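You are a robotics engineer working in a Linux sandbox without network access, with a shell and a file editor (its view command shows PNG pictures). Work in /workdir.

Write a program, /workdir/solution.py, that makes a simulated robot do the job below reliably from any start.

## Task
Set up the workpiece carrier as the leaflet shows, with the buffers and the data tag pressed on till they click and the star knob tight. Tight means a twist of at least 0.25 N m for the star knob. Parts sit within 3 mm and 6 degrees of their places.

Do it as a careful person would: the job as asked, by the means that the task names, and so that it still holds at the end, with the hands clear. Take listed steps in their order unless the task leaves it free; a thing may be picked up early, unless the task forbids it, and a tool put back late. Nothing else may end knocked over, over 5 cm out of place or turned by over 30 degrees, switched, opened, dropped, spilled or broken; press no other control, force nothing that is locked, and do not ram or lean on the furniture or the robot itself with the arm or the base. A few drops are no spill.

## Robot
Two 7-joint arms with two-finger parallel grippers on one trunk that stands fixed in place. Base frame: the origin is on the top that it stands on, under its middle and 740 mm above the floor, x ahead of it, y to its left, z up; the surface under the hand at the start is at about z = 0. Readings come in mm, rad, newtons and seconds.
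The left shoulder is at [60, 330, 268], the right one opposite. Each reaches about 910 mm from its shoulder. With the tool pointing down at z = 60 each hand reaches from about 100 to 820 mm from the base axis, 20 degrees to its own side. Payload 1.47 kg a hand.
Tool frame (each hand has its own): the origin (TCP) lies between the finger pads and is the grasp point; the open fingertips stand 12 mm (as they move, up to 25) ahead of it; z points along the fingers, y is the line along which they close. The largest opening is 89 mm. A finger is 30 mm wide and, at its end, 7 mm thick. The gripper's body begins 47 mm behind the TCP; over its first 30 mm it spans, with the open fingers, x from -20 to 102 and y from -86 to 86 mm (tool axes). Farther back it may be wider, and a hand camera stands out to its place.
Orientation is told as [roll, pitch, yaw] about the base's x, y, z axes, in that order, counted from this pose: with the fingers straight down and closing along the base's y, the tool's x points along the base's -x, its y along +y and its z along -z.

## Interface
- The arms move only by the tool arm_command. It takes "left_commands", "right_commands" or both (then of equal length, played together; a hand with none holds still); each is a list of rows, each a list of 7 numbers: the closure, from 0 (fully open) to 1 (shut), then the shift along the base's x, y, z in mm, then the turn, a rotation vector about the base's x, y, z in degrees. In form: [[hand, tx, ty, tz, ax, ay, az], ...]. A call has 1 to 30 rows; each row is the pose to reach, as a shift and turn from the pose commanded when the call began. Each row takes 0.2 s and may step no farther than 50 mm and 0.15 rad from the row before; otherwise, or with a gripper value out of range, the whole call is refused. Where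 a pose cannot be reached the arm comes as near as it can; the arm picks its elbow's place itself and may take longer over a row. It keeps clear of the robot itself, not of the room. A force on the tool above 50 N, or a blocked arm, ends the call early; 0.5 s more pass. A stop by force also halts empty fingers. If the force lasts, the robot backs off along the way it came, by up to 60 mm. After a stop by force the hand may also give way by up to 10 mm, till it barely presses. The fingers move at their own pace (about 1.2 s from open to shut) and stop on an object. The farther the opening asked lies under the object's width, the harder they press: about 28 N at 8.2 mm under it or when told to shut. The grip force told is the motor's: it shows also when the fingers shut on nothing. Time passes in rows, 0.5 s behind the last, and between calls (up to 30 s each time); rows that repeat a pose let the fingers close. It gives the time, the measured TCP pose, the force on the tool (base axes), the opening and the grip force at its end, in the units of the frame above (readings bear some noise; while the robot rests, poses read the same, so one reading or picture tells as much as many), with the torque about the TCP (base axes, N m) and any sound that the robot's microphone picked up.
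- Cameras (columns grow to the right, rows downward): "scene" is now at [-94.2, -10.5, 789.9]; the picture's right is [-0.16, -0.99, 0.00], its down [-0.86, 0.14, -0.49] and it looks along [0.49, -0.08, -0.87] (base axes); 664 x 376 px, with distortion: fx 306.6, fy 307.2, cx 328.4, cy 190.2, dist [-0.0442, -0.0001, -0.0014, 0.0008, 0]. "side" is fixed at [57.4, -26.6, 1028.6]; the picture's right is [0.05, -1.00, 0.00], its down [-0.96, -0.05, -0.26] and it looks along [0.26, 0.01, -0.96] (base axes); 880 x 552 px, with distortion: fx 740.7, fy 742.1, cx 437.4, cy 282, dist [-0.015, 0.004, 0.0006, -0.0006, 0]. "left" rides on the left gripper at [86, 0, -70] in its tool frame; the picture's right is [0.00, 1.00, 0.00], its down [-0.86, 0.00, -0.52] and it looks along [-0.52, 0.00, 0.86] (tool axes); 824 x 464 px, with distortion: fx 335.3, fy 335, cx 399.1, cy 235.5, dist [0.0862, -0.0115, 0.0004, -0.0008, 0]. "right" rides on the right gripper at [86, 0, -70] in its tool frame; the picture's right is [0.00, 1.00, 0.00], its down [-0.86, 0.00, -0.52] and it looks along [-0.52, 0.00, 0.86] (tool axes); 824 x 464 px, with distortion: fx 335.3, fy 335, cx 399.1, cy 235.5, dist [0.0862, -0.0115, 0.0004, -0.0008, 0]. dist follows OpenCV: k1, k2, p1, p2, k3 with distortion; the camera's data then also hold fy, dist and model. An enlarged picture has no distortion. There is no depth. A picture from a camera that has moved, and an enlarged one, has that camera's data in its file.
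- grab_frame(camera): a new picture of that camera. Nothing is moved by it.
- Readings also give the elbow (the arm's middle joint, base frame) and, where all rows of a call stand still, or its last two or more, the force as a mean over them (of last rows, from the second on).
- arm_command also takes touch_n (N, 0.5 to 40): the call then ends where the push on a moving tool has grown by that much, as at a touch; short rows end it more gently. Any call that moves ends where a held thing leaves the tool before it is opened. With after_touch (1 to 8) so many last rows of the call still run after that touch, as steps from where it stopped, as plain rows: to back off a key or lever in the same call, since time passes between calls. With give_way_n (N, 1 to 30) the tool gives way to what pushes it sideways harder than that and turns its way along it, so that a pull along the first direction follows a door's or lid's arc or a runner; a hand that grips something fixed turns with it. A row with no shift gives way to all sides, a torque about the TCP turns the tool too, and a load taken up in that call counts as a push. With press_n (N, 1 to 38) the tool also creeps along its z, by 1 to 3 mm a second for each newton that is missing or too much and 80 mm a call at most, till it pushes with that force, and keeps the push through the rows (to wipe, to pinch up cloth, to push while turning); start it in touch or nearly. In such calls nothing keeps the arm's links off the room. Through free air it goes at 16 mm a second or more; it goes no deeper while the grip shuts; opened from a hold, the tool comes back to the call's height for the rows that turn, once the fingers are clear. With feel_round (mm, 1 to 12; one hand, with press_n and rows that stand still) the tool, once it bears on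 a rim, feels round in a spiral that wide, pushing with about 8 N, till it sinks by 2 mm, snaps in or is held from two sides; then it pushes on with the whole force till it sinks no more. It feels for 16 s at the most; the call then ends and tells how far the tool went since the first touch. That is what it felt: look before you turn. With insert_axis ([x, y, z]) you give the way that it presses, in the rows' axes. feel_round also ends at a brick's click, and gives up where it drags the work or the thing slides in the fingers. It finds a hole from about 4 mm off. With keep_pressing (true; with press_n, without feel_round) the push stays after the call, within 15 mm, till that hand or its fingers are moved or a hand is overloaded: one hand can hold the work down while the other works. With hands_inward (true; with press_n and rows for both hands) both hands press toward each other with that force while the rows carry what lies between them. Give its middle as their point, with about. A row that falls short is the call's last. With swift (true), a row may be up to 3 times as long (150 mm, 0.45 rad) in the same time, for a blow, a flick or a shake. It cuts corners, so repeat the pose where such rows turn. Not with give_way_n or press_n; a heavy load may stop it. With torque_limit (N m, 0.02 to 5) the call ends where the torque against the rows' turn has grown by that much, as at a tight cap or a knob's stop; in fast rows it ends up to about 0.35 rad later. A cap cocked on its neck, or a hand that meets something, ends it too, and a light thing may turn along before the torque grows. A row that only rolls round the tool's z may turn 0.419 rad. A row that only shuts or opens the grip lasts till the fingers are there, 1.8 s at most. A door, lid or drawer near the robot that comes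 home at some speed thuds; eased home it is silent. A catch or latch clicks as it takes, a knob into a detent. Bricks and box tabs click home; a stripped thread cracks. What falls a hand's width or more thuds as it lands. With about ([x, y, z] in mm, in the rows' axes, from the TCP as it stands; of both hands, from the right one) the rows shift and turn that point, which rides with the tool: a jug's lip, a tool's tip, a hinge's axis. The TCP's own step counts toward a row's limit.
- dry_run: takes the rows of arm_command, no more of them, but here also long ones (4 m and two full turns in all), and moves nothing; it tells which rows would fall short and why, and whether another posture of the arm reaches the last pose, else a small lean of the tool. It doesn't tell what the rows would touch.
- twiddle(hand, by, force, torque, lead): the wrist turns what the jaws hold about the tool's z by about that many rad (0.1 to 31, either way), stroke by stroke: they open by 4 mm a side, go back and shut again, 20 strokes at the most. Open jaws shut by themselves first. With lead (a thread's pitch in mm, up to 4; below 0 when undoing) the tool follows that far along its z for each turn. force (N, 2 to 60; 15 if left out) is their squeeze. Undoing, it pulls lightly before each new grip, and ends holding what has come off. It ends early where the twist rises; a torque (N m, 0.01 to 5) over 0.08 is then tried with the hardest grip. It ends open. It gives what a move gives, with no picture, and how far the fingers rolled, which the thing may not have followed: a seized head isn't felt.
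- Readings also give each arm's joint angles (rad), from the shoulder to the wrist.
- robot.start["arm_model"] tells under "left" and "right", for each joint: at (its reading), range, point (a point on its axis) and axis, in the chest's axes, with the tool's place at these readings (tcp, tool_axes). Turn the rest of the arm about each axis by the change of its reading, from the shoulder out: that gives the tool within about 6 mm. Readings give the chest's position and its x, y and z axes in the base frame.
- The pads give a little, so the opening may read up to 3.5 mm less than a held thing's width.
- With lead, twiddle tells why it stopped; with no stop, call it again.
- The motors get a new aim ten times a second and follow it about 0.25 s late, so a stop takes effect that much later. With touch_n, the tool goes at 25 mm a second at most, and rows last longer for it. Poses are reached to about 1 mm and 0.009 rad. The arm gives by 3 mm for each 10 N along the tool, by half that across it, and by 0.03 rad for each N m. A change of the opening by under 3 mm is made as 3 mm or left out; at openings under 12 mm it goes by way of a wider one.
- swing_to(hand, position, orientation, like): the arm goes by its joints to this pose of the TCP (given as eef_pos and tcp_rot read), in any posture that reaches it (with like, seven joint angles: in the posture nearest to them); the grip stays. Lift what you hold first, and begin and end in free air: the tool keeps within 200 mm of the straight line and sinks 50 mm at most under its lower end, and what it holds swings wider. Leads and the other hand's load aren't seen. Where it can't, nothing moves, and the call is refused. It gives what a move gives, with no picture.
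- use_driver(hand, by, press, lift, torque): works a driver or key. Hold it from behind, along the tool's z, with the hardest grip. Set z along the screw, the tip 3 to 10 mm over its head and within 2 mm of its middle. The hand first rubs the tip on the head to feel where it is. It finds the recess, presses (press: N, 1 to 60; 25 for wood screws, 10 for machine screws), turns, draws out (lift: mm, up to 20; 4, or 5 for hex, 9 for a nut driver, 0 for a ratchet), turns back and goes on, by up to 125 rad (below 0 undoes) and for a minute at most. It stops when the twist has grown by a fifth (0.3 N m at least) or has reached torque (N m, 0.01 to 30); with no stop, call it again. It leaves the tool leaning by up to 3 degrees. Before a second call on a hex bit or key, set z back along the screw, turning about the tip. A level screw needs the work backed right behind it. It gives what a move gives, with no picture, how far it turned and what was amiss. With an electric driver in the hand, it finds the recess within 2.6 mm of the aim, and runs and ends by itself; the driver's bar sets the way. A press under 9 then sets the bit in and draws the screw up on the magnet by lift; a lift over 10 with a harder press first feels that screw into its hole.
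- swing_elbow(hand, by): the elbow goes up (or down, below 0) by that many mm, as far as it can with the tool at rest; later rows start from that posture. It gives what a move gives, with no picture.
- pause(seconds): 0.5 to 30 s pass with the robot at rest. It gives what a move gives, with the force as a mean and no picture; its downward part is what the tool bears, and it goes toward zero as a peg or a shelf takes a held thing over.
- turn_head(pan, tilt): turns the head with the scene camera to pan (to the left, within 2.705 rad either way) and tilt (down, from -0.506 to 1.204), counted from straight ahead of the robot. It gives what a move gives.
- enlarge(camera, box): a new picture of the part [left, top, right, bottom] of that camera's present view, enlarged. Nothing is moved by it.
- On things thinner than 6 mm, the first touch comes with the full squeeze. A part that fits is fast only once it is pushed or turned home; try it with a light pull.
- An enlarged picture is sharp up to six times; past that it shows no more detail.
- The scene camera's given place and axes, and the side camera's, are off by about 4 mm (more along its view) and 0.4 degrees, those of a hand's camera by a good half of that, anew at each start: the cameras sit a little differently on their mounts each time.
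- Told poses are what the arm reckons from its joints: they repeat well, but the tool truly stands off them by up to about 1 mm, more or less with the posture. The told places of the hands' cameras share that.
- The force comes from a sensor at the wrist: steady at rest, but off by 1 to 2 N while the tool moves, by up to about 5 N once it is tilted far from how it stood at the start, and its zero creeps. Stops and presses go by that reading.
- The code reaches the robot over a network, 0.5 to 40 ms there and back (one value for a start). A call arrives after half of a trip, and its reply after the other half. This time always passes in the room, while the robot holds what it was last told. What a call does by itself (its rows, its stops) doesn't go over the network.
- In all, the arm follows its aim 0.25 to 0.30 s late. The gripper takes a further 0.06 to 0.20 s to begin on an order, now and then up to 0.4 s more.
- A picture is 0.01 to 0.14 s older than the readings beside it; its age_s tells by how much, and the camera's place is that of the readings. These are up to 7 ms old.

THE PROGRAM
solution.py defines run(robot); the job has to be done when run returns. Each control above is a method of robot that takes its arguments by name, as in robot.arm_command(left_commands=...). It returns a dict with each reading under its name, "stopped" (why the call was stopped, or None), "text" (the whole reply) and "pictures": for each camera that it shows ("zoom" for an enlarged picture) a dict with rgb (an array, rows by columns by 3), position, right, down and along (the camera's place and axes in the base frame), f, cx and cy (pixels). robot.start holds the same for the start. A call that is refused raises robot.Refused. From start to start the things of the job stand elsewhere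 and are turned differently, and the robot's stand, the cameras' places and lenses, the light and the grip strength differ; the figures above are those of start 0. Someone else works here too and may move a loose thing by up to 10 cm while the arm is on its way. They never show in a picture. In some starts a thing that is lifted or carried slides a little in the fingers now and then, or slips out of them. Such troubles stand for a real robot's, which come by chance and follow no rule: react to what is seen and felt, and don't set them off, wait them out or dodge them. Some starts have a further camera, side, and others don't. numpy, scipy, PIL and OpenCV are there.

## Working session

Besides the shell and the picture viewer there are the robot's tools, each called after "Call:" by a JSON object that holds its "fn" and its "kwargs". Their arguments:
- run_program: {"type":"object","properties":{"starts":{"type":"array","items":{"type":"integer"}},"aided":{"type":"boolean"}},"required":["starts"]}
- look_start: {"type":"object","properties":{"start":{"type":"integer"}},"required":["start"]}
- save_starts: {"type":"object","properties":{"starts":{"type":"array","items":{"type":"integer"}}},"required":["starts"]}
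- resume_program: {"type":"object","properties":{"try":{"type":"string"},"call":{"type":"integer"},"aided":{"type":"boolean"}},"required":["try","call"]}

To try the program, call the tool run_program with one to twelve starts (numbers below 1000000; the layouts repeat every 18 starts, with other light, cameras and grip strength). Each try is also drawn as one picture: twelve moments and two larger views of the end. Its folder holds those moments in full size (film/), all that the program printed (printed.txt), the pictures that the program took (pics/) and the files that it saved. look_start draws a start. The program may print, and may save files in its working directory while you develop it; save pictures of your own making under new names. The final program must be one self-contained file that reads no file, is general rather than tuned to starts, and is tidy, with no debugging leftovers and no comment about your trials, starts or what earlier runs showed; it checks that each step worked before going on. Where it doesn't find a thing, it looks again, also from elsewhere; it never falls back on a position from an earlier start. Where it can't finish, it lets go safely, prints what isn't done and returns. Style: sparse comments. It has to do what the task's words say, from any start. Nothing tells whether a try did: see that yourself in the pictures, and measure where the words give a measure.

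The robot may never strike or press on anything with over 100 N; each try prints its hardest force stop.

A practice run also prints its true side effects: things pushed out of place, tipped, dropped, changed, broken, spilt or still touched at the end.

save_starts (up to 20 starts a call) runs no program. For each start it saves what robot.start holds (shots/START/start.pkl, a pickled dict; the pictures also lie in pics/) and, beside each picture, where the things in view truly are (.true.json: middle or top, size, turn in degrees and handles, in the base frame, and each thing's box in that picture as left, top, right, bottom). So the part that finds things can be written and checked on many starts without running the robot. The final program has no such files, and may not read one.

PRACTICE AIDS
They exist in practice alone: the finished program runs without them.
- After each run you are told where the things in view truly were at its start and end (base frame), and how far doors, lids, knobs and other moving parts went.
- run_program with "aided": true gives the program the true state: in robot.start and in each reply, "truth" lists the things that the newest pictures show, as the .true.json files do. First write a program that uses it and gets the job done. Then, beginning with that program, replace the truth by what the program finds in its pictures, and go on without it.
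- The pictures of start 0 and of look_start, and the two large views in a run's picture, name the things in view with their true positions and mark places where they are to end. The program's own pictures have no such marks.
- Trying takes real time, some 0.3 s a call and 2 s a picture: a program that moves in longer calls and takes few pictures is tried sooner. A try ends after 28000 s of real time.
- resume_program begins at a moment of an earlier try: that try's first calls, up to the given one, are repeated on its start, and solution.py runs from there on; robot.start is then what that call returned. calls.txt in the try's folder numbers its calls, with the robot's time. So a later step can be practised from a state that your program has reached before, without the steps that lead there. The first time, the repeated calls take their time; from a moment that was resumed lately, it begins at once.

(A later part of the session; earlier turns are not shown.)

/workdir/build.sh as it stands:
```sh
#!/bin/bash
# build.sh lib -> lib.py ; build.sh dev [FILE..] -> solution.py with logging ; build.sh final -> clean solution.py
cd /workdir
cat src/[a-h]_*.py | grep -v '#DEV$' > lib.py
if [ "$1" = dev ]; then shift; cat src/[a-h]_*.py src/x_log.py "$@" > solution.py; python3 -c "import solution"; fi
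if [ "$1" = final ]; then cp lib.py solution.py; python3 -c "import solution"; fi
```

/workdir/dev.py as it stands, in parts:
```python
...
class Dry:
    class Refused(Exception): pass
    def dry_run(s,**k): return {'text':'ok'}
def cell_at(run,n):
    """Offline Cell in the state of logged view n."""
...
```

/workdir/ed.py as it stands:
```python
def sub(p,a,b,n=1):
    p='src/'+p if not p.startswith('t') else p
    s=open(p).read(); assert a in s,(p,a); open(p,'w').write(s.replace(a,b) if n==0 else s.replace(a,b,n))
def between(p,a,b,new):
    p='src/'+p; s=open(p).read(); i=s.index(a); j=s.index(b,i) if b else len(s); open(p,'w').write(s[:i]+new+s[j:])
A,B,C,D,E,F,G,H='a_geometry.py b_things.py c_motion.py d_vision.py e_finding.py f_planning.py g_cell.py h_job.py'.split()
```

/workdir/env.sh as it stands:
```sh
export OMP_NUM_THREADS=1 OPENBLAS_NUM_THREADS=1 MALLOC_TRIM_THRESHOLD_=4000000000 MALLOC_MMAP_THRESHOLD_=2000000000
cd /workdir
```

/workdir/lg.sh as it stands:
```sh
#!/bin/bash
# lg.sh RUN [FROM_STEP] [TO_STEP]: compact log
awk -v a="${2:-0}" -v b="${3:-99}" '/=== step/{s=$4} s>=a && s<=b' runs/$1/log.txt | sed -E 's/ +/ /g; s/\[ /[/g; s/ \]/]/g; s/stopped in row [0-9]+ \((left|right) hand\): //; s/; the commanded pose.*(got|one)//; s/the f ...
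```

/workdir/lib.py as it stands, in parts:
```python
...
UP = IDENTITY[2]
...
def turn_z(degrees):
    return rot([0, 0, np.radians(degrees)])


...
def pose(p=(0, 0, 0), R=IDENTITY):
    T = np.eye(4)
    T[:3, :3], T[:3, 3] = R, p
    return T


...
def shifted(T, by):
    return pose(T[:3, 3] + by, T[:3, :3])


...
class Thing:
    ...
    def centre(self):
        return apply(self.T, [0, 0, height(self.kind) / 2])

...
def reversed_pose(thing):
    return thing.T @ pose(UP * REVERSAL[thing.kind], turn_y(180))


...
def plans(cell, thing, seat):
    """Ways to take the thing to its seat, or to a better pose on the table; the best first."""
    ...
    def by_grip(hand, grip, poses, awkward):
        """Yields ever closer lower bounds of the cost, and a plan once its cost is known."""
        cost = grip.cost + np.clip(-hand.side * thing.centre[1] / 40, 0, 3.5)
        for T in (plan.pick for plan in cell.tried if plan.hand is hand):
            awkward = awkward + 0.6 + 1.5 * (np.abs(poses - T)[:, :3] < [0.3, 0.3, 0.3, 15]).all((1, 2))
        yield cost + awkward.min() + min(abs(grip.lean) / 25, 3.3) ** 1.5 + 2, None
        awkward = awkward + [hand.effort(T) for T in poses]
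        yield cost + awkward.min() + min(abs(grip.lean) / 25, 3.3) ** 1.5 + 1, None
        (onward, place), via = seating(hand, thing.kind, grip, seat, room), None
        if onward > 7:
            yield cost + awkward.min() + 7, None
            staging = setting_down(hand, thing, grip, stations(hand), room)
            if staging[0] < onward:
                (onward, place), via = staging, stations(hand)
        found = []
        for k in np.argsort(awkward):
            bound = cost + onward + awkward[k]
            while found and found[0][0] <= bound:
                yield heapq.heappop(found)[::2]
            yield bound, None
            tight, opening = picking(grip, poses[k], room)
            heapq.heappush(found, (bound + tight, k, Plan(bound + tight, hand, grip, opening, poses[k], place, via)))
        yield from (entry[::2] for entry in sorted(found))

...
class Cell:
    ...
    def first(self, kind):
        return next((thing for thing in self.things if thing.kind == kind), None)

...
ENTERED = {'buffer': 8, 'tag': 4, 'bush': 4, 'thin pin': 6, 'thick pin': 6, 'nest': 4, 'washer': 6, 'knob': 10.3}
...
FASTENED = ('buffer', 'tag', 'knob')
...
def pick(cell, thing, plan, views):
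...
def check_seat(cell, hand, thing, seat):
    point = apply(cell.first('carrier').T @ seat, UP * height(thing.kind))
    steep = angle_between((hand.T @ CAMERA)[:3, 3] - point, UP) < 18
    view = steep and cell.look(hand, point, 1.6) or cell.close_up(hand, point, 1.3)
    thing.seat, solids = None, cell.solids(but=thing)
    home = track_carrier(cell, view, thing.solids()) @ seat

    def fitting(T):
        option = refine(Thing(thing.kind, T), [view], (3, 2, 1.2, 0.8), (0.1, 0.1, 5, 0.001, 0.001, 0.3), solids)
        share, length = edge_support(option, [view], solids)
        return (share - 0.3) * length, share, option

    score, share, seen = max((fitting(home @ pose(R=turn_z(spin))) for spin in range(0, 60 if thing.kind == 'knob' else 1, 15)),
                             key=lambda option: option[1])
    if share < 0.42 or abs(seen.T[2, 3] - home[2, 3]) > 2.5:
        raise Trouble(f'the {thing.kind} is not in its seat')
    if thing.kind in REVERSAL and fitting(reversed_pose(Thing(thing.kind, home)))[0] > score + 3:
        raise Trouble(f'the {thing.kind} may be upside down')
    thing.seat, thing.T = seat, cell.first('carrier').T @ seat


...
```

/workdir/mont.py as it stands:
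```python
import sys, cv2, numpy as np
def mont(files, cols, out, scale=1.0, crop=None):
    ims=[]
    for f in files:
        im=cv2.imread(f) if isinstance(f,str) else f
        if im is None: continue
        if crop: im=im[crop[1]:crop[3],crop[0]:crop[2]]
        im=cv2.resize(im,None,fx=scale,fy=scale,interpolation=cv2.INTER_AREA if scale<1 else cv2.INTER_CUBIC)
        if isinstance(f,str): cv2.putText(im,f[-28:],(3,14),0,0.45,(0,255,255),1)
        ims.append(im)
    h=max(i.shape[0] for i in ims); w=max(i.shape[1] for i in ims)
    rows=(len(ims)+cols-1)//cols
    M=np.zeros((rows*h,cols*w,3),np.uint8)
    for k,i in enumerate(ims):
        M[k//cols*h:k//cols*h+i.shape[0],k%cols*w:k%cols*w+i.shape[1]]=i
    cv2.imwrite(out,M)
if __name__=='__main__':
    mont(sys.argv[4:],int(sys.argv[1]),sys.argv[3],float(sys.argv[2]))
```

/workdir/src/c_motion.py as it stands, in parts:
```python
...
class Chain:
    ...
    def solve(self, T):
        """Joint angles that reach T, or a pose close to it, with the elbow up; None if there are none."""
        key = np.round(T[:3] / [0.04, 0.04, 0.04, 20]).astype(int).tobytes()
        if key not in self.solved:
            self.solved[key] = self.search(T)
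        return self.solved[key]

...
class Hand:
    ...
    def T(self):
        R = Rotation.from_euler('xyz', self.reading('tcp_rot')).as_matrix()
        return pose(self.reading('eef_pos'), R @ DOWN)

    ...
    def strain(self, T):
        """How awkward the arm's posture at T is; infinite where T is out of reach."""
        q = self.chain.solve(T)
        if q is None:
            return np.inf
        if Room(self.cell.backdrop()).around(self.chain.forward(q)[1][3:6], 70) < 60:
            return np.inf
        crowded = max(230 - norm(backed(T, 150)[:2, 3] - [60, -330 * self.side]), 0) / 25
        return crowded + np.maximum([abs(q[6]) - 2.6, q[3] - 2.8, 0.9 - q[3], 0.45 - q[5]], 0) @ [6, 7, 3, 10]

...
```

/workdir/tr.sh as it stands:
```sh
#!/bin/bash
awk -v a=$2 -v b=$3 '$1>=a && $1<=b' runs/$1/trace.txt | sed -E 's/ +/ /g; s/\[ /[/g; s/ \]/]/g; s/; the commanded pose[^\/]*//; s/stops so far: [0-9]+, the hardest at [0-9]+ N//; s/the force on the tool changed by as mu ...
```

```bash
cd /workdir && for s in 76 86 60 80; do echo "#### $s"; W=170 ./lg.sh 021_start$s | grep -v elbow | grep -B6 TROUBLE | grep -v things; done
```

```text
#### 76
 571.9 seat thin pin 0.73 [0.43 0.38 -0.43] 0.1
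 571.9 === step 8 thick pin
 580.8 inspect thick pin [141.69 -228.28 11.39] [69, 70] [('thick pin', 90, 106), ('thick pin', 90, 105), ('thick pin', 92, 12), ('thick pin', 95, 11)] [141.19 -228.49 11
 586.6 plan right 17.56 b 100 w 21.8 10 [-0.18 -0.28 -0.94] [453. -522. 34.] [-0.09 -0.15 -0.98]
 603.6 pregrasp 71 0.84 218 [0.95 0.04 -1.25]
 606.7 down [-1.68 -3.42 -10.21] False [141.37 -228.28 11.5] 90
 606.7 TROUBLE the fingers met something beside the thick pin
#### 86
 130.5 carrier 12 0.75 421 [-0.48 0.36 0.1] -0.01
 134.5 lower [0.06 -0.44 12.14] True
 137.4 feel [0.66 -0.84 4.44] it sank and bears again, or is held from two sides
 138.7 lower [0.56 -0.74 4.34] True
 140.8 carrier 13 0.72 879 [0.24 0.31 0.58] -0.08
 140.8 seat buffer 0.44 [0.03 0.05 2.91] 0.2
 140.8 TROUBLE the buffer is not in its seat
#### 60
 343.1 === step 6 bush
 347.9 inspect bush [481.53 -318.19 12.47] [49, 50] [('bush', 180, 139), ('bush', 180, 138), ('bush', 180, 138), ('bush', 176, 100)] [482. -318.45 11.94]
 347.9 plan right 17.96 b 160 w 17.7 10 [-0.32 0.13 -0.94] [440. -545. 32.] [0.41 0.71 -0.57]
 373.6 pregrasp 51 0.85 275 [0.2 -0.47 0.56]
 376.3 down [-0.61 0.17 -0.04] False [481.94 -318.56 12.04] 180
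 377.7 shut 17.6 17.7 [1. -0.5 0.6]
 385.9 TROUBLE the bush slipped out
--
 533.8 lower [-1.99 -0.33 -1.52] False
 536.3 carrier 63 0.82 392 [-1.02 -0.44 0.23] -0.5
 536.3 seat bush 0.84 [-0.04 0.19 -0.67] 0.0
 536.3 === step 7 thin pin
 552.2 inspect thin pin [555.3 105.49 11.82] [64, 65] [('thin pin', 87, 24), ('thin pin', 96, 23), ('thin pin', 88, 20), ('thin pin', 96, 18)] [547.23 99.95 10.78]
 561.4 inspect thin pin [547.23 99.95 10.78] [64, 65] [('thin pin', 84, 14), ('thin pin', 84, 11), ('thin pin', 93, -5), ('thin pin', 85, -8)] [546.81 103.04 16.04]
 561.4 TROUBLE the thin pin is not where it was seen
--
 641.6 plan left 16.74 b -30 w 21.8 10 final [0.85 -0.17 -0.49] [304. -75. 54.] [-0.12 0.48 -0.87]
 641.6 plan left 16.76 b -30 w 21.8 10 final [0.85 -0.17 -0.49] [305. -78. 52.] [-0.12 0.48 -0.87]
 641.6 plan right 16.98 b -90 w 21.8 10 [-0.05 -0.3 -0.95] [453. -522. 34.] [0. 0. -1.]
 651.9 pregrasp 72 0.57 208 [0.54 -0.04 0.06]
 654.6 down [-0.22 -0.03 0.11] False [159.52 -179.45 10.59] 90
 655.8 shut 21.6 21.8 [1.1 -0.9 -0.4]
 660.3 TROUBLE right hand the held thing left the tool
#### 80
 609.5 === step 10 washer
 622.3 inspect washer [448.11 370.13 12.9] [73, 74] [('washer', 45, 82), ('washer', 45, 82), ('washer', 45, 82), ('washer', 29, 11)] [448.73 368.46 15.84]
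 622.3 plan left 4.32 b 0 w 31.4 10 final [0. -0.71 -0.7] [358. 9. 83.] [0. 0. -1.]
 627.2 pregrasp 75 0.8 204 [0.54 0.4 -0.]
 630.0 down [-0.02 0.91 1.02] False [449.01 368.71 15.37] 45
 631.1 shut 22.3 31.4 [-0.9 0.8 0.5]
 631.1 TROUBLE the washer is not between the fingers
--
 709.5 === step 11 knob
 717.5 inspect knob [189.85 175.56 16.41] [85, 86] [('knob', 180, 139), ('knob', 180, 138), ('knob', 180, 138), ('knob', 168, 29)] [189.16 177.88 15.87]
 725.7 plan left 17.86 b 150 w 18.4 10 [-0.49 0.09 -0.87] [191. -116. 34.] [-0.77 0. -0.64]
 743.2 pregrasp 87 0.87 265 [0.13 0.49 -1.09]
 746.0 down [-0.26 -0.1 -0.44] False [189.16 178.33 14.76] 180
 747.4 shut 18.8 18.4 [0.1 0.6 0.4]
 752.2 TROUBLE left hand the held thing left the tool
```

```bash
cd /workdir && . ./env.sh; ./tr.sh 021_start76 600 610 | cut -c1-330; W=400 ./lg.sh 021_start60 0 7 | grep -E 'things' | cut -c1-600;  python3 mont.py 3 0.65 v/m.png runs/021_start80/o07[345]*.jpg runs/021_start76/o071*.jpg runs/021_start86/o01[23]*.jpg
```

```text
 603.6 r 17 {} [153.4 -206.4 86.2] F [-0.9 0. -0.5] gap 32.0 q [-1.1 1.4 1.9 2.9 -1. 1.8 -1.2] 
 604.9 r 1 {} [147.7 -215.7 54.2] F [-0.8 -0.4 -0.3] gap 32.0 q [-1.1 1.8 1.7 2.9 -1.2 2. -1.1] 
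 606.7 r 6 {'touch_n': 7} [145.1 -218.2 44.] F [-1. -0.1 -0.3] gap 32.0 q [-1.1 2. 1.6 2.9 -1.3 2.2 -1.1] right hand out of reach, approached as far as the arm can: row 4 (row 4: the arm would meet the robot's body; short by 4.0 mm and 0.0 rad)
 607.9 r 1 {} [145.1 -218.2 44.] F [-1. -0.1 -0.4] gap 41.9 q [-1.1 2. 1.6 2.9 -1.3 2.2 -1.1] 
 609.0 r 3 {} [155.3 -203.6 96.3] F [-1. -0.1 -0.5] gap 41.9 q [-0.9 1.7 1.9 2.8 -1. 2. -1.] 
 71.7 things nest 382,-294,38 t0 s88; carrier 334,-46,10 t0 s62; board B 317,-292,12 t0 s72; board A 311,214,5 t0 s47; leaflet 476,-52,132 t0 s0; knob 246,160,26 t7 s98; tag 255,279,20 t5 s94; bush 481,-318,12 t176 s76; bush 310,-352,20 t1 s76; buffer 388,120,22 t1 s139; buffer 312,203,22 t0 s139; buffer 402,202,22 t1 s130; buffer 355,304,22 t2 s124; thick pin 254,-320,32 t1 s56; washer 251,219,16
 424.5 things leaflet 476,-52,132 t0 s0; nest 382,-294,37 t0 s89; carrier 336,-48,10 t0 s78; board B 317,-292,12 t0 s88; board A 311,215,5 t0 s59; knob 247,159,26 t0 s97; bush 479,-486,13 t87 s36; thick pin 253,-317,38 t3 s39; washer 252,220,15 t12 s50; thin pin 555,105,11 t91 s26
 597.7 things leaflet 476,-52,132 t0 s0; nest 382,-294,39 t0 s88; carrier 334,-49,9 t0 s77; board B 317,-292,12 t0 s86; board A 311,215,5 t0 s61; knob 246,160,26 t1 s110; thick pin 254,-320,33 t0 s56; washer 251,220,15 t1 s68; thin pin 160,-178,9 t90 s41
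 699.3 things leaflet 476,-52,132 t0 s0; nest 382,-295,36 t0 s89; carrier 334,-49,9 t0 s78; board B 317,-293,12 t0 s85; board A 311,215,5 t0 s59; knob 247,160,25 t3 s91; thick pin 254,-322,27 t177 s37; washer 252,219,16 t3 s55; thin pin 132,-269,10 t88 s47
```

View /workdir/v/m.png

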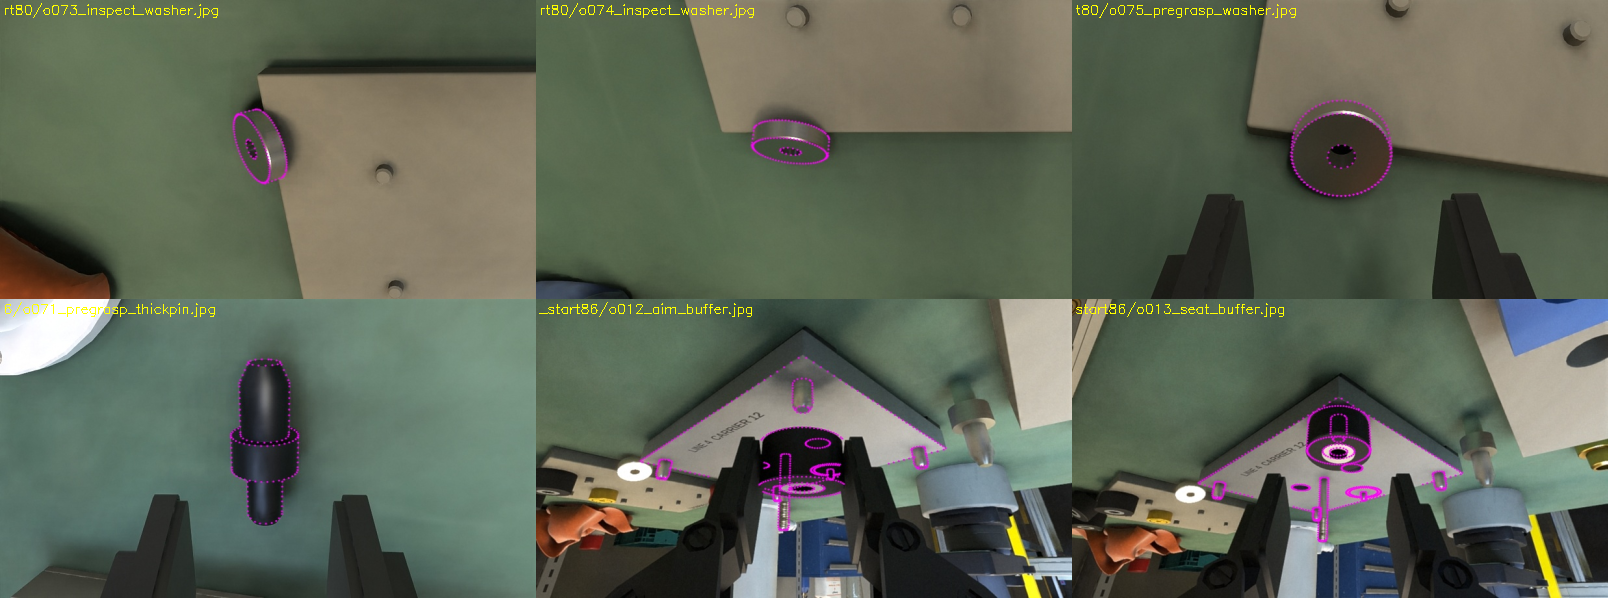

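```bash
cd /workdir && . ./env.sh && cat > e.py <<'E'
from ed import *
sub(H,'''    score, share, seen = max((fitting(home @ pose(R=turn_z(spin))) for spin in range(0, 60 if thing.kind == 'knob' else 1, 15)),
                             key=lambda option: option[1])
''','''    allowed = ENTERED[thing.kind] if thing.kind in FASTENED and not cell.fast else 2.5
    guesses = itertools.product(np.arange(0, allowed, 3.5), range(0, 60 if thing.kind == 'knob' else 1, 15))
    score, share, seen = max((fitting(home @ pose(UP * lift, turn_z(spin))) for lift, spin in guesses),
                             key=lambda option: option[1])
''')
sub(H,'''    if share < 0.42 or abs(seen.T[2, 3] - home[2, 3]) > 2.5:''','''    if share < 0.42 or not -2.5 < seen.T[2, 3] - home[2, 3] < allowed:''')
sub(H,'''fitting(reversed_pose(Thing(thing.kind, home)))[0]''','''fitting(reversed_pose(seen))[0]''')
E
python3 e.py && python3 resume.py 021_start57 8 8
```

```text
447.3 [['291', '447.3', 's', 'arm_command'], ['292', '447.4', 's', 'enlarge']]
```

Call:
{"fn": "resume_program", "kwargs": {"try": "021_start57", "call": 292}}

```text
start 57: the program ran to its end; ended at 893 s after 475 calls; force stops 0; side effects: none; picture: runs/022_start57/film.png
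truly, at the start (base frame, mm): carrier plate middle [259.0, 15.0, 39.0], turned -97.0 degrees; brass bush middle [107.0, -197.0, 12.0], turned -19.0 degrees; thin locating pin middle [265.0, -123.0, 27.0], turned 160.0 degrees; brass bush middle [269.0, -318.0, 22.0], turned -95.0 degrees; thick locating pin middle [153.0, -286.0, 11.0], turned -16.0 degrees; nest plate middle [343.0, -264.0, 38.0], turned -95.0 degrees; thick washer middle [233.0, 297.0, 16.0], turned -7.0 degrees; corner buffer middle [373.0, 349.0, 22.0], turned 16.0 degrees; corner buffer middle [393.0, 227.0, 22.0], turned 157.0 degrees; corner buffer middle [306.0, 308.0, 22.0], turned 84.0 degrees; corner buffer middle [296.0, 218.0, 22.0], turned 84.0 degrees; star knob middle [250.0, 361.0, 26.0], turned -16.0 degrees; data tag middle [307.0, 168.0, 19.0], turned -170.0 degrees; leaflet middle [535.0, 20.0, 133.0], turned -90.0 degrees; blue t-shirt middle [471.0, 576.0, 46.0], its own corners (two of the hem, then the upper outer ends) [[373.0, 619.0, 2.0], [405.0, 601.0, 1.0], [374.0, 536.0, 31.0], [375.0, 551.0, 4.0]], the middle of its top edge [530.0, 555.0, 79.0], 13% lying open; pin board middle [278.0, -259.0, 15.0], turned -95.0 degrees
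truly, at the end (base frame, mm): carrier plate middle [258.0, 18.0, 39.0], turned -97.0 degrees; brass bush middle [254.0, -18.0, 18.0], turned -9.0 degrees; thin locating pin middle [262.0, 54.0, 37.0], turned 167.0 degrees; brass bush middle [262.0, 54.0, 18.0], turned -4.0 degrees; thick locating pin middle [254.0, -18.0, 37.0], turned -7.0 degrees; nest plate middle [373.0, -270.0, 38.0], turned -95.0 degrees; thick washer middle [233.0, 297.0, 16.0], turned -7.0 degrees; corner buffer middle [184.0, -58.0, 30.0], turned -61.0 degrees; corner buffer middle [332.0, 93.0, 30.0], turned 94.0 degrees; corner buffer middle [205.0, 109.0, 30.0], turned 38.0 degrees; corner buffer middle [311.0, -73.0, 30.0], turned 56.0 degrees; star knob middle [250.0, 360.0, 26.0], turned -16.0 degrees; data tag middle [202.0, 25.0, 27.0], turned 156.0 degrees; pin board middle [309.0, -264.0, 15.0], turned -95.0 degrees; leaflet middle [535.0, 20.0, 133.0], turned -90.0 degrees; orange wiper middle [252.0, 557.0, 19.0], its own corners [[153.0, 536.0, 26.0], [165.0, 613.0, 1.0], [351.0, 656.0, 1.0], [223.0, 513.0, 10.0]], 28% lying open
the right hand fell short; looking again
the right hand fell short; looking again
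```

```bash
cd /workdir && W=200 ./lg.sh 022_start57 | grep -v elbow; ./tr.sh 022_start57 560 900 | grep -E 'reach|refus|swing_t' | cut -c1-300
```

```text
 448.4 === step 8 thick pin
 457.3 inspect thick pin [152.45 -286.07 11.27] [1, 2] [('thick pin', 91, 76), ('thick pin', 91, 73), ('thick pin', 93, 40), ('thick pin', 93, 40)] [152.19 -285.51 11.77]
 475.7 shove left board B [152.35 -234.82 32.72] [-0.34 0.03 -0.94] [35.88 -2.96 -0.]
 491.2 shoved [34.55 -2.28 -0.32] None [-1. 0.7 1.6]
 579.0 inspect thick pin [151.59 -285.88 9.91] [7, 8] [('thick pin', 90, 107), ('thick pin', 90, 106), ('thick pin', 91, 30), ('thick pin', 92, 17)] [152.2 -285.62 10.06]
 579.0 plan right 9.16 b -30 w 15.7 10 final [-0.17 -0.86 -0.49] [261. -37. 67.] [-0.19 0.46 -0.87]
 596.5 plan right 10.19 b -30 w 15.7 5 final [-0.17 -0.86 -0.49] [261. -37. 66.] [-0.19 0.46 -0.87]
 596.5 plan right 11.94 b -30 w 15.7 10 final [-0.17 -0.86 -0.49] [261. -37. 66.] [-0.19 0.46 -0.87]
 596.5 plan right 12.16 b -30 w 15.7 10 final [-0.17 -0.86 -0.49] [261. -37. 67.] [-0.19 0.46 -0.87]
 596.5 plan right 12.17 b -30 w 15.7 10 final [-0.17 -0.86 -0.49] [261. -37. 67.] [-0.19 0.46 -0.87]
 596.5 plan right 12.23 b -40 w 15.7 5 final [-0.28 -0.72 -0.63] [262. -40. 63.] [-0.25 0.59 -0.77]
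 596.5 plan right 13.07 b -30 w 15.7 5 final [-0.17 -0.86 -0.49] [260. -36. 65.] [-0.19 0.46 -0.87]
 624.0 TROUBLE the right hand fell short
 644.3 unflip right [-0.51 -0.68 -0.01 2.31 -0.01 1.51 0.]
 676.9 things leaflet 437,18,132 t0 s0; nest 371,-270,37 t0 s95; carrier 257,16,10 t0 s83; board B 307,-264,11 t0 s93; board A 300,261,5 t0 s61; knob 249,363,20 t26 s78; thick pin 151,-286,6 t89 s48; 
 722.1 inspect thick pin [151.25 -286.45 7.] [13, 14] [('thick pin', 90, 105), ('thick pin', 90, 104), ('thick pin', 91, 33), ('thick pin', 90, 31)] [152. -285.69 9.69]
 722.1 plan right 10.28 b -30 w 15.7 5 final [-0.16 -0.86 -0.49] [261. -38. 67.] [-0.19 0.46 -0.87]
 739.2 pregrasp 15 0.83 219 [0. -0.02 0.2]
 742.1 down [-0.52 0.76 -0.21] False [152.01 -285.78 9.74] 90
 743.5 shut 16.1 15.7 [0.3 0. 0.2]
 755.8 TROUBLE the right hand fell short
 760.7 set down [-0.3 -0.3 0.3] True [0.1 -0.4 0.4]
 782.8 unflip right [-0.51 -0.68 -0.01 2.31 -0.01 1.51 0.01]
 816.6 things leaflet 437,18,132 t0 s0; nest 371,-270,38 t0 s93; carrier 258,16,10 t0 s81; board B 307,-264,12 t0 s94; board A 301,261,5 t0 s62; knob 251,358,26 t3 s113; thick pin 151,-284,6 t92 s67; 
 862.1 inspect thick pin [151.47 -284.79 6.93] [20, 21] [('thick pin', 90, 106), ('thick pin', 90, 105), ('thick pin', 90, 32), ('thick pin', 90, 28)] [151.48 -286.02 9.39]
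 862.1 plan right 11.52 b -30 w 15.7 10 final [-0.17 -0.85 -0.5] [261. -37. 66.] [-0.19 0.46 -0.87]
 868.9 pregrasp 22 0.82 221 [0.08 0.36 0.18]
 871.8 down [0.16 0.27 -0.49] False [151.4 -286.04 9.22] 90
 873.2 shut 16.1 15.7 [0.3 -0.2 0.]
 883.4 in hand 0.65 [0.62 0.64 0.65 0.42 0.27 0.63 0.34] [0.38 1.27 -0.98] 2.0
 883.4 carrier 23 0.87 302 [-1.46 1.14 0.46] -0.01
 889.3 lower 6 [-0.15 0.95 -0.52] False
 892.6 carrier 24 0.84 333 [-0.02 -0.19 0.51] 0.0
 892.6 seat thick pin 0.77 [-0.2 -0.05 -0.43] 0.2
 595.5 r 6 {} [164.6 -210.5 90.1] F [0.1 -0.5 -0.1] gap 26.0 q [-1.9 -0.2 3. 2.5 -0.2 1.5 -3.1] right hand out of reach, approached as far as the arm can: row 5 (row 5: joint 3, 7 at its end (1 is at the shoulder); short by 9.0 mm and 0.017 rad)
 624.0 r 8 {} [164.3 -210.1 56.7] F [0.1 0. 0.1] gap 20.9 q [-1.9 -0.3 3. 2.5 -0.2 1.4 -3.1] right hand out of reach, approached as far as the arm can: row 1 (row 1: joint 3, 7 at its end (1 is at the shoulder); short by 36.0 mm and 0.017 rad)
 627.8 r 21 {} [171.8 -163.7 93.7] F [0.2 0. -0.2] gap 30.8 q [-1.9 -0.3 3.1 2.3 -0.2 1.6 -3.1] right hand out of reach, approached as far as the arm can: row 1 (row 1: joint 3, 7 at its end (1 is at the shoulder); short by 11.0 mm and 0.017 rad)
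 640.0 swing_e r 0 {'by': 55.911591067061636} [300.3 -469.6 340.] F [0.4 0. 0.1] gap 30.8 q [-3. 0.8 2.7 2.3 -0.3 1.6 0.4] right hand out of reach, approached as far as the arm can: row 1
 644.3 swing_t r 0 {} [300.4 -470.1 339.8] F [0. -0.3 0.2] gap 30.8 q [-0.5 -0.7 -0. 2.3 -0. 1.5 0.] 
 755.8 r 7 {} [155.9 -257.3 84.8] F [0.4 0.1 -0.7] gap 16.1 q [-1.8 -0.1 2.9 2.7 -0.2 1.4 -3.1] right hand out of reach, approached as far as the arm can: row 1 (row 1: joint 3, 7 at its end (1 is at the shoulder); short by 15.0 mm and 0.0 rad)
 782.8 swing_t r 0 {} [300.3 -470.3 340.1] F [0.6 -0.2 0.3] gap 37.2 q [-0.5 -0.7 -0. 2.3 -0. 1.5 0.] 
```

```bash
cd /workdir && . ./env.sh && cat > e.py <<'E'
from ed import *
sub(C,'''np.maximum([abs(q[6]) - 2.6, q[3] - 2.8, 0.9 - q[3], 0.45 - q[5]], 0) @ [6, 7, 3, 10]''','''np.maximum([abs(q[6]) - 2.6, abs(q[6]) - 2.9, q[3] - 2.8, 0.9 - q[3], 0.45 - q[5]], 0) @ [6, 25, 7, 3, 10]''')
E
python3 e.py; ./build.sh lib; cat > t25.py <<'E'
from dev import *
c=cell_at('022_start57',8); t=c.first('thick pin'); t.T=shifted(t.T,[152,-285.5,10]-t.centre)
print(c.hands[1].chain.range)
home=c.first('carrier').T@pose((36,0,11))
for p in itertools.islice(plans(c,t,home),10):
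    print(p.hand.name,round(p.cost,2),p.grip.lean,p.grip.width,p.pick[:3,2],p.hand.chain.solve(p.pick),round(p.hand.strain(p.pick),1),round(p.hand.strain(p.place),1),p.station is None)
E
timeout 500 python3 t25.py
```

```text
[[-3.05  3.05]
 [-2.02  2.06]
 [-3.05  3.05]
 [-0.05  3.16]
 [-3.05  3.05]
 [-1.66  3.11]
 [-3.05  3.05]]
right 11.59 -40 15.7 [-0.23 -0.74 -0.64] [ 0.98  0.09  0.    2.78 -0.24  1.15  3.02] 5.5 0.0 True
left 12.17 -40 15.7 [-0.23 -0.74 -0.64] [ 1.27  0.56  0.08  2.02  2.11  0.44 -2.51] 0.4 0.0 True
right 13.85 -30 15.7 [-0.13 -0.87 -0.48] [ 1.12  0.28  0.01  2.65 -0.28  1.27 -2.94] 3.0 0.0 True
right 14.59 -40 15.7 [-0.23 -0.74 -0.64] [ 0.98  0.09  0.    2.78 -0.24  1.15  3.02] 5.5 0.0 True
right 14.59 -40 15.7 [-0.23 -0.74 -0.64] [ 0.98  0.09  0.    2.78 -0.24  1.15  3.02] 5.5 0.0 True
left 15.13 -40 15.7 [-0.23 -0.74 -0.64] [ 1.27  0.56  0.08  2.02  2.11  0.44 -2.51] 0.3 0.0 True
left 15.22 -40 15.7 [-0.23 -0.74 -0.64] [ 1.27  0.56  0.08  2.02  2.11  0.44 -2.51] 0.4 0.0 True
right 15.38 -40 15.7 [-0.23 -0.74 -0.64] [ 0.99  0.1   0.    2.77 -0.24  1.14  3.02] 5.6 0.0 TrueTraceback (most recent call last):
  File "/workdir/t25.py", line 5, in <module>
    for p in itertools.islice(plans(c,t,home),10):
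             ~~~~~~~~~~~~~~~~^^^^^^^^^^^^^^^^^^^^
  File "/workdir/lib.py", line 1433, in plans
    for cost, plan in heapq.merge(*searches, key=lambda entry: entry[0]):
                      ~~~~~~~~~~~^^^^^^^^^^^^^^^^^^^^^^^^^^^^^^^^^^^^^^^
    value = next()
  File "/workdir/lib.py", line 1418, in by_grip
    staging = setting_down(hand, thing, grip, stations(hand), room)
                                              ~~~~~~~~^^^^^^
  File "/workdir/lib.py", line 1405, in <lambda>
    stations = functools.lru_cache(None)(lambda hand: station(hand, cell.bare_mat(but=thing), room))
                                                      ~~~~~~~^^^^^^^^^^^^^^^^^^^^^^^^^^^^^^^^^^^^^^
  File "/workdir/lib.py", line 1343, in station
    if np.isfinite(cost) and hand.route(shifted(poses[0], UP * 30), poses):
                             ~~~~~~~~~~^^^^^^^^^^^^^^^^^^^^^^^^^^^^^^^^^^^
  File "/workdir/lib.py", line 522, in route
    self.raise_elbow()
    ~~~~~~~~~~~~~~~~^^
  File "/workdir/lib.py", line 517, in raise_elbow
    self.cell.call('swing_elbow', hand=self.name, by=float(best[2] - elbow[2]))
    ~~~~~~~~~~~~~~^^^^^^^^^^^^^^^^^^^^^^^^^^^^^^^^^^^^^^^^^^^^^^^^^^^^^^^^^^^^^
  File "/workdir/lib.py", line 1541, in call
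    self.reply = self.ask(name, **arguments)
                 ~~~~~~~~^^^^^^^^^^^^^^^^^^^
  File "/workdir/lib.py", line 1532, in ask
    reply = getattr(self.robot, name)(**arguments)
            ~~~~~~~^^^^^^^^^^^^^^^^^^
AttributeError: 'Dry' object has no attribute 'swing_elbow'
```

```bash
cd /workdir && . ./env.sh && cat > e.py <<'E'
from ed import *
sub(F,'np.clip(-hand.side * thing.centre[1] / 40, 0, 3.5)','np.clip(-hand.side * thing.centre[1] / 40, 0, 2.5)')
E
python3 e.py; sed -i "s/    def dry_run(s,\*\*k): return {'text':'ok'}/    def dry_run(s,**k): return {'text':'ok'}\n    def swing_elbow(s,**k): raise s.Refused('dry')/" dev.py; ./build.sh dev
```

```text
(no output)
```

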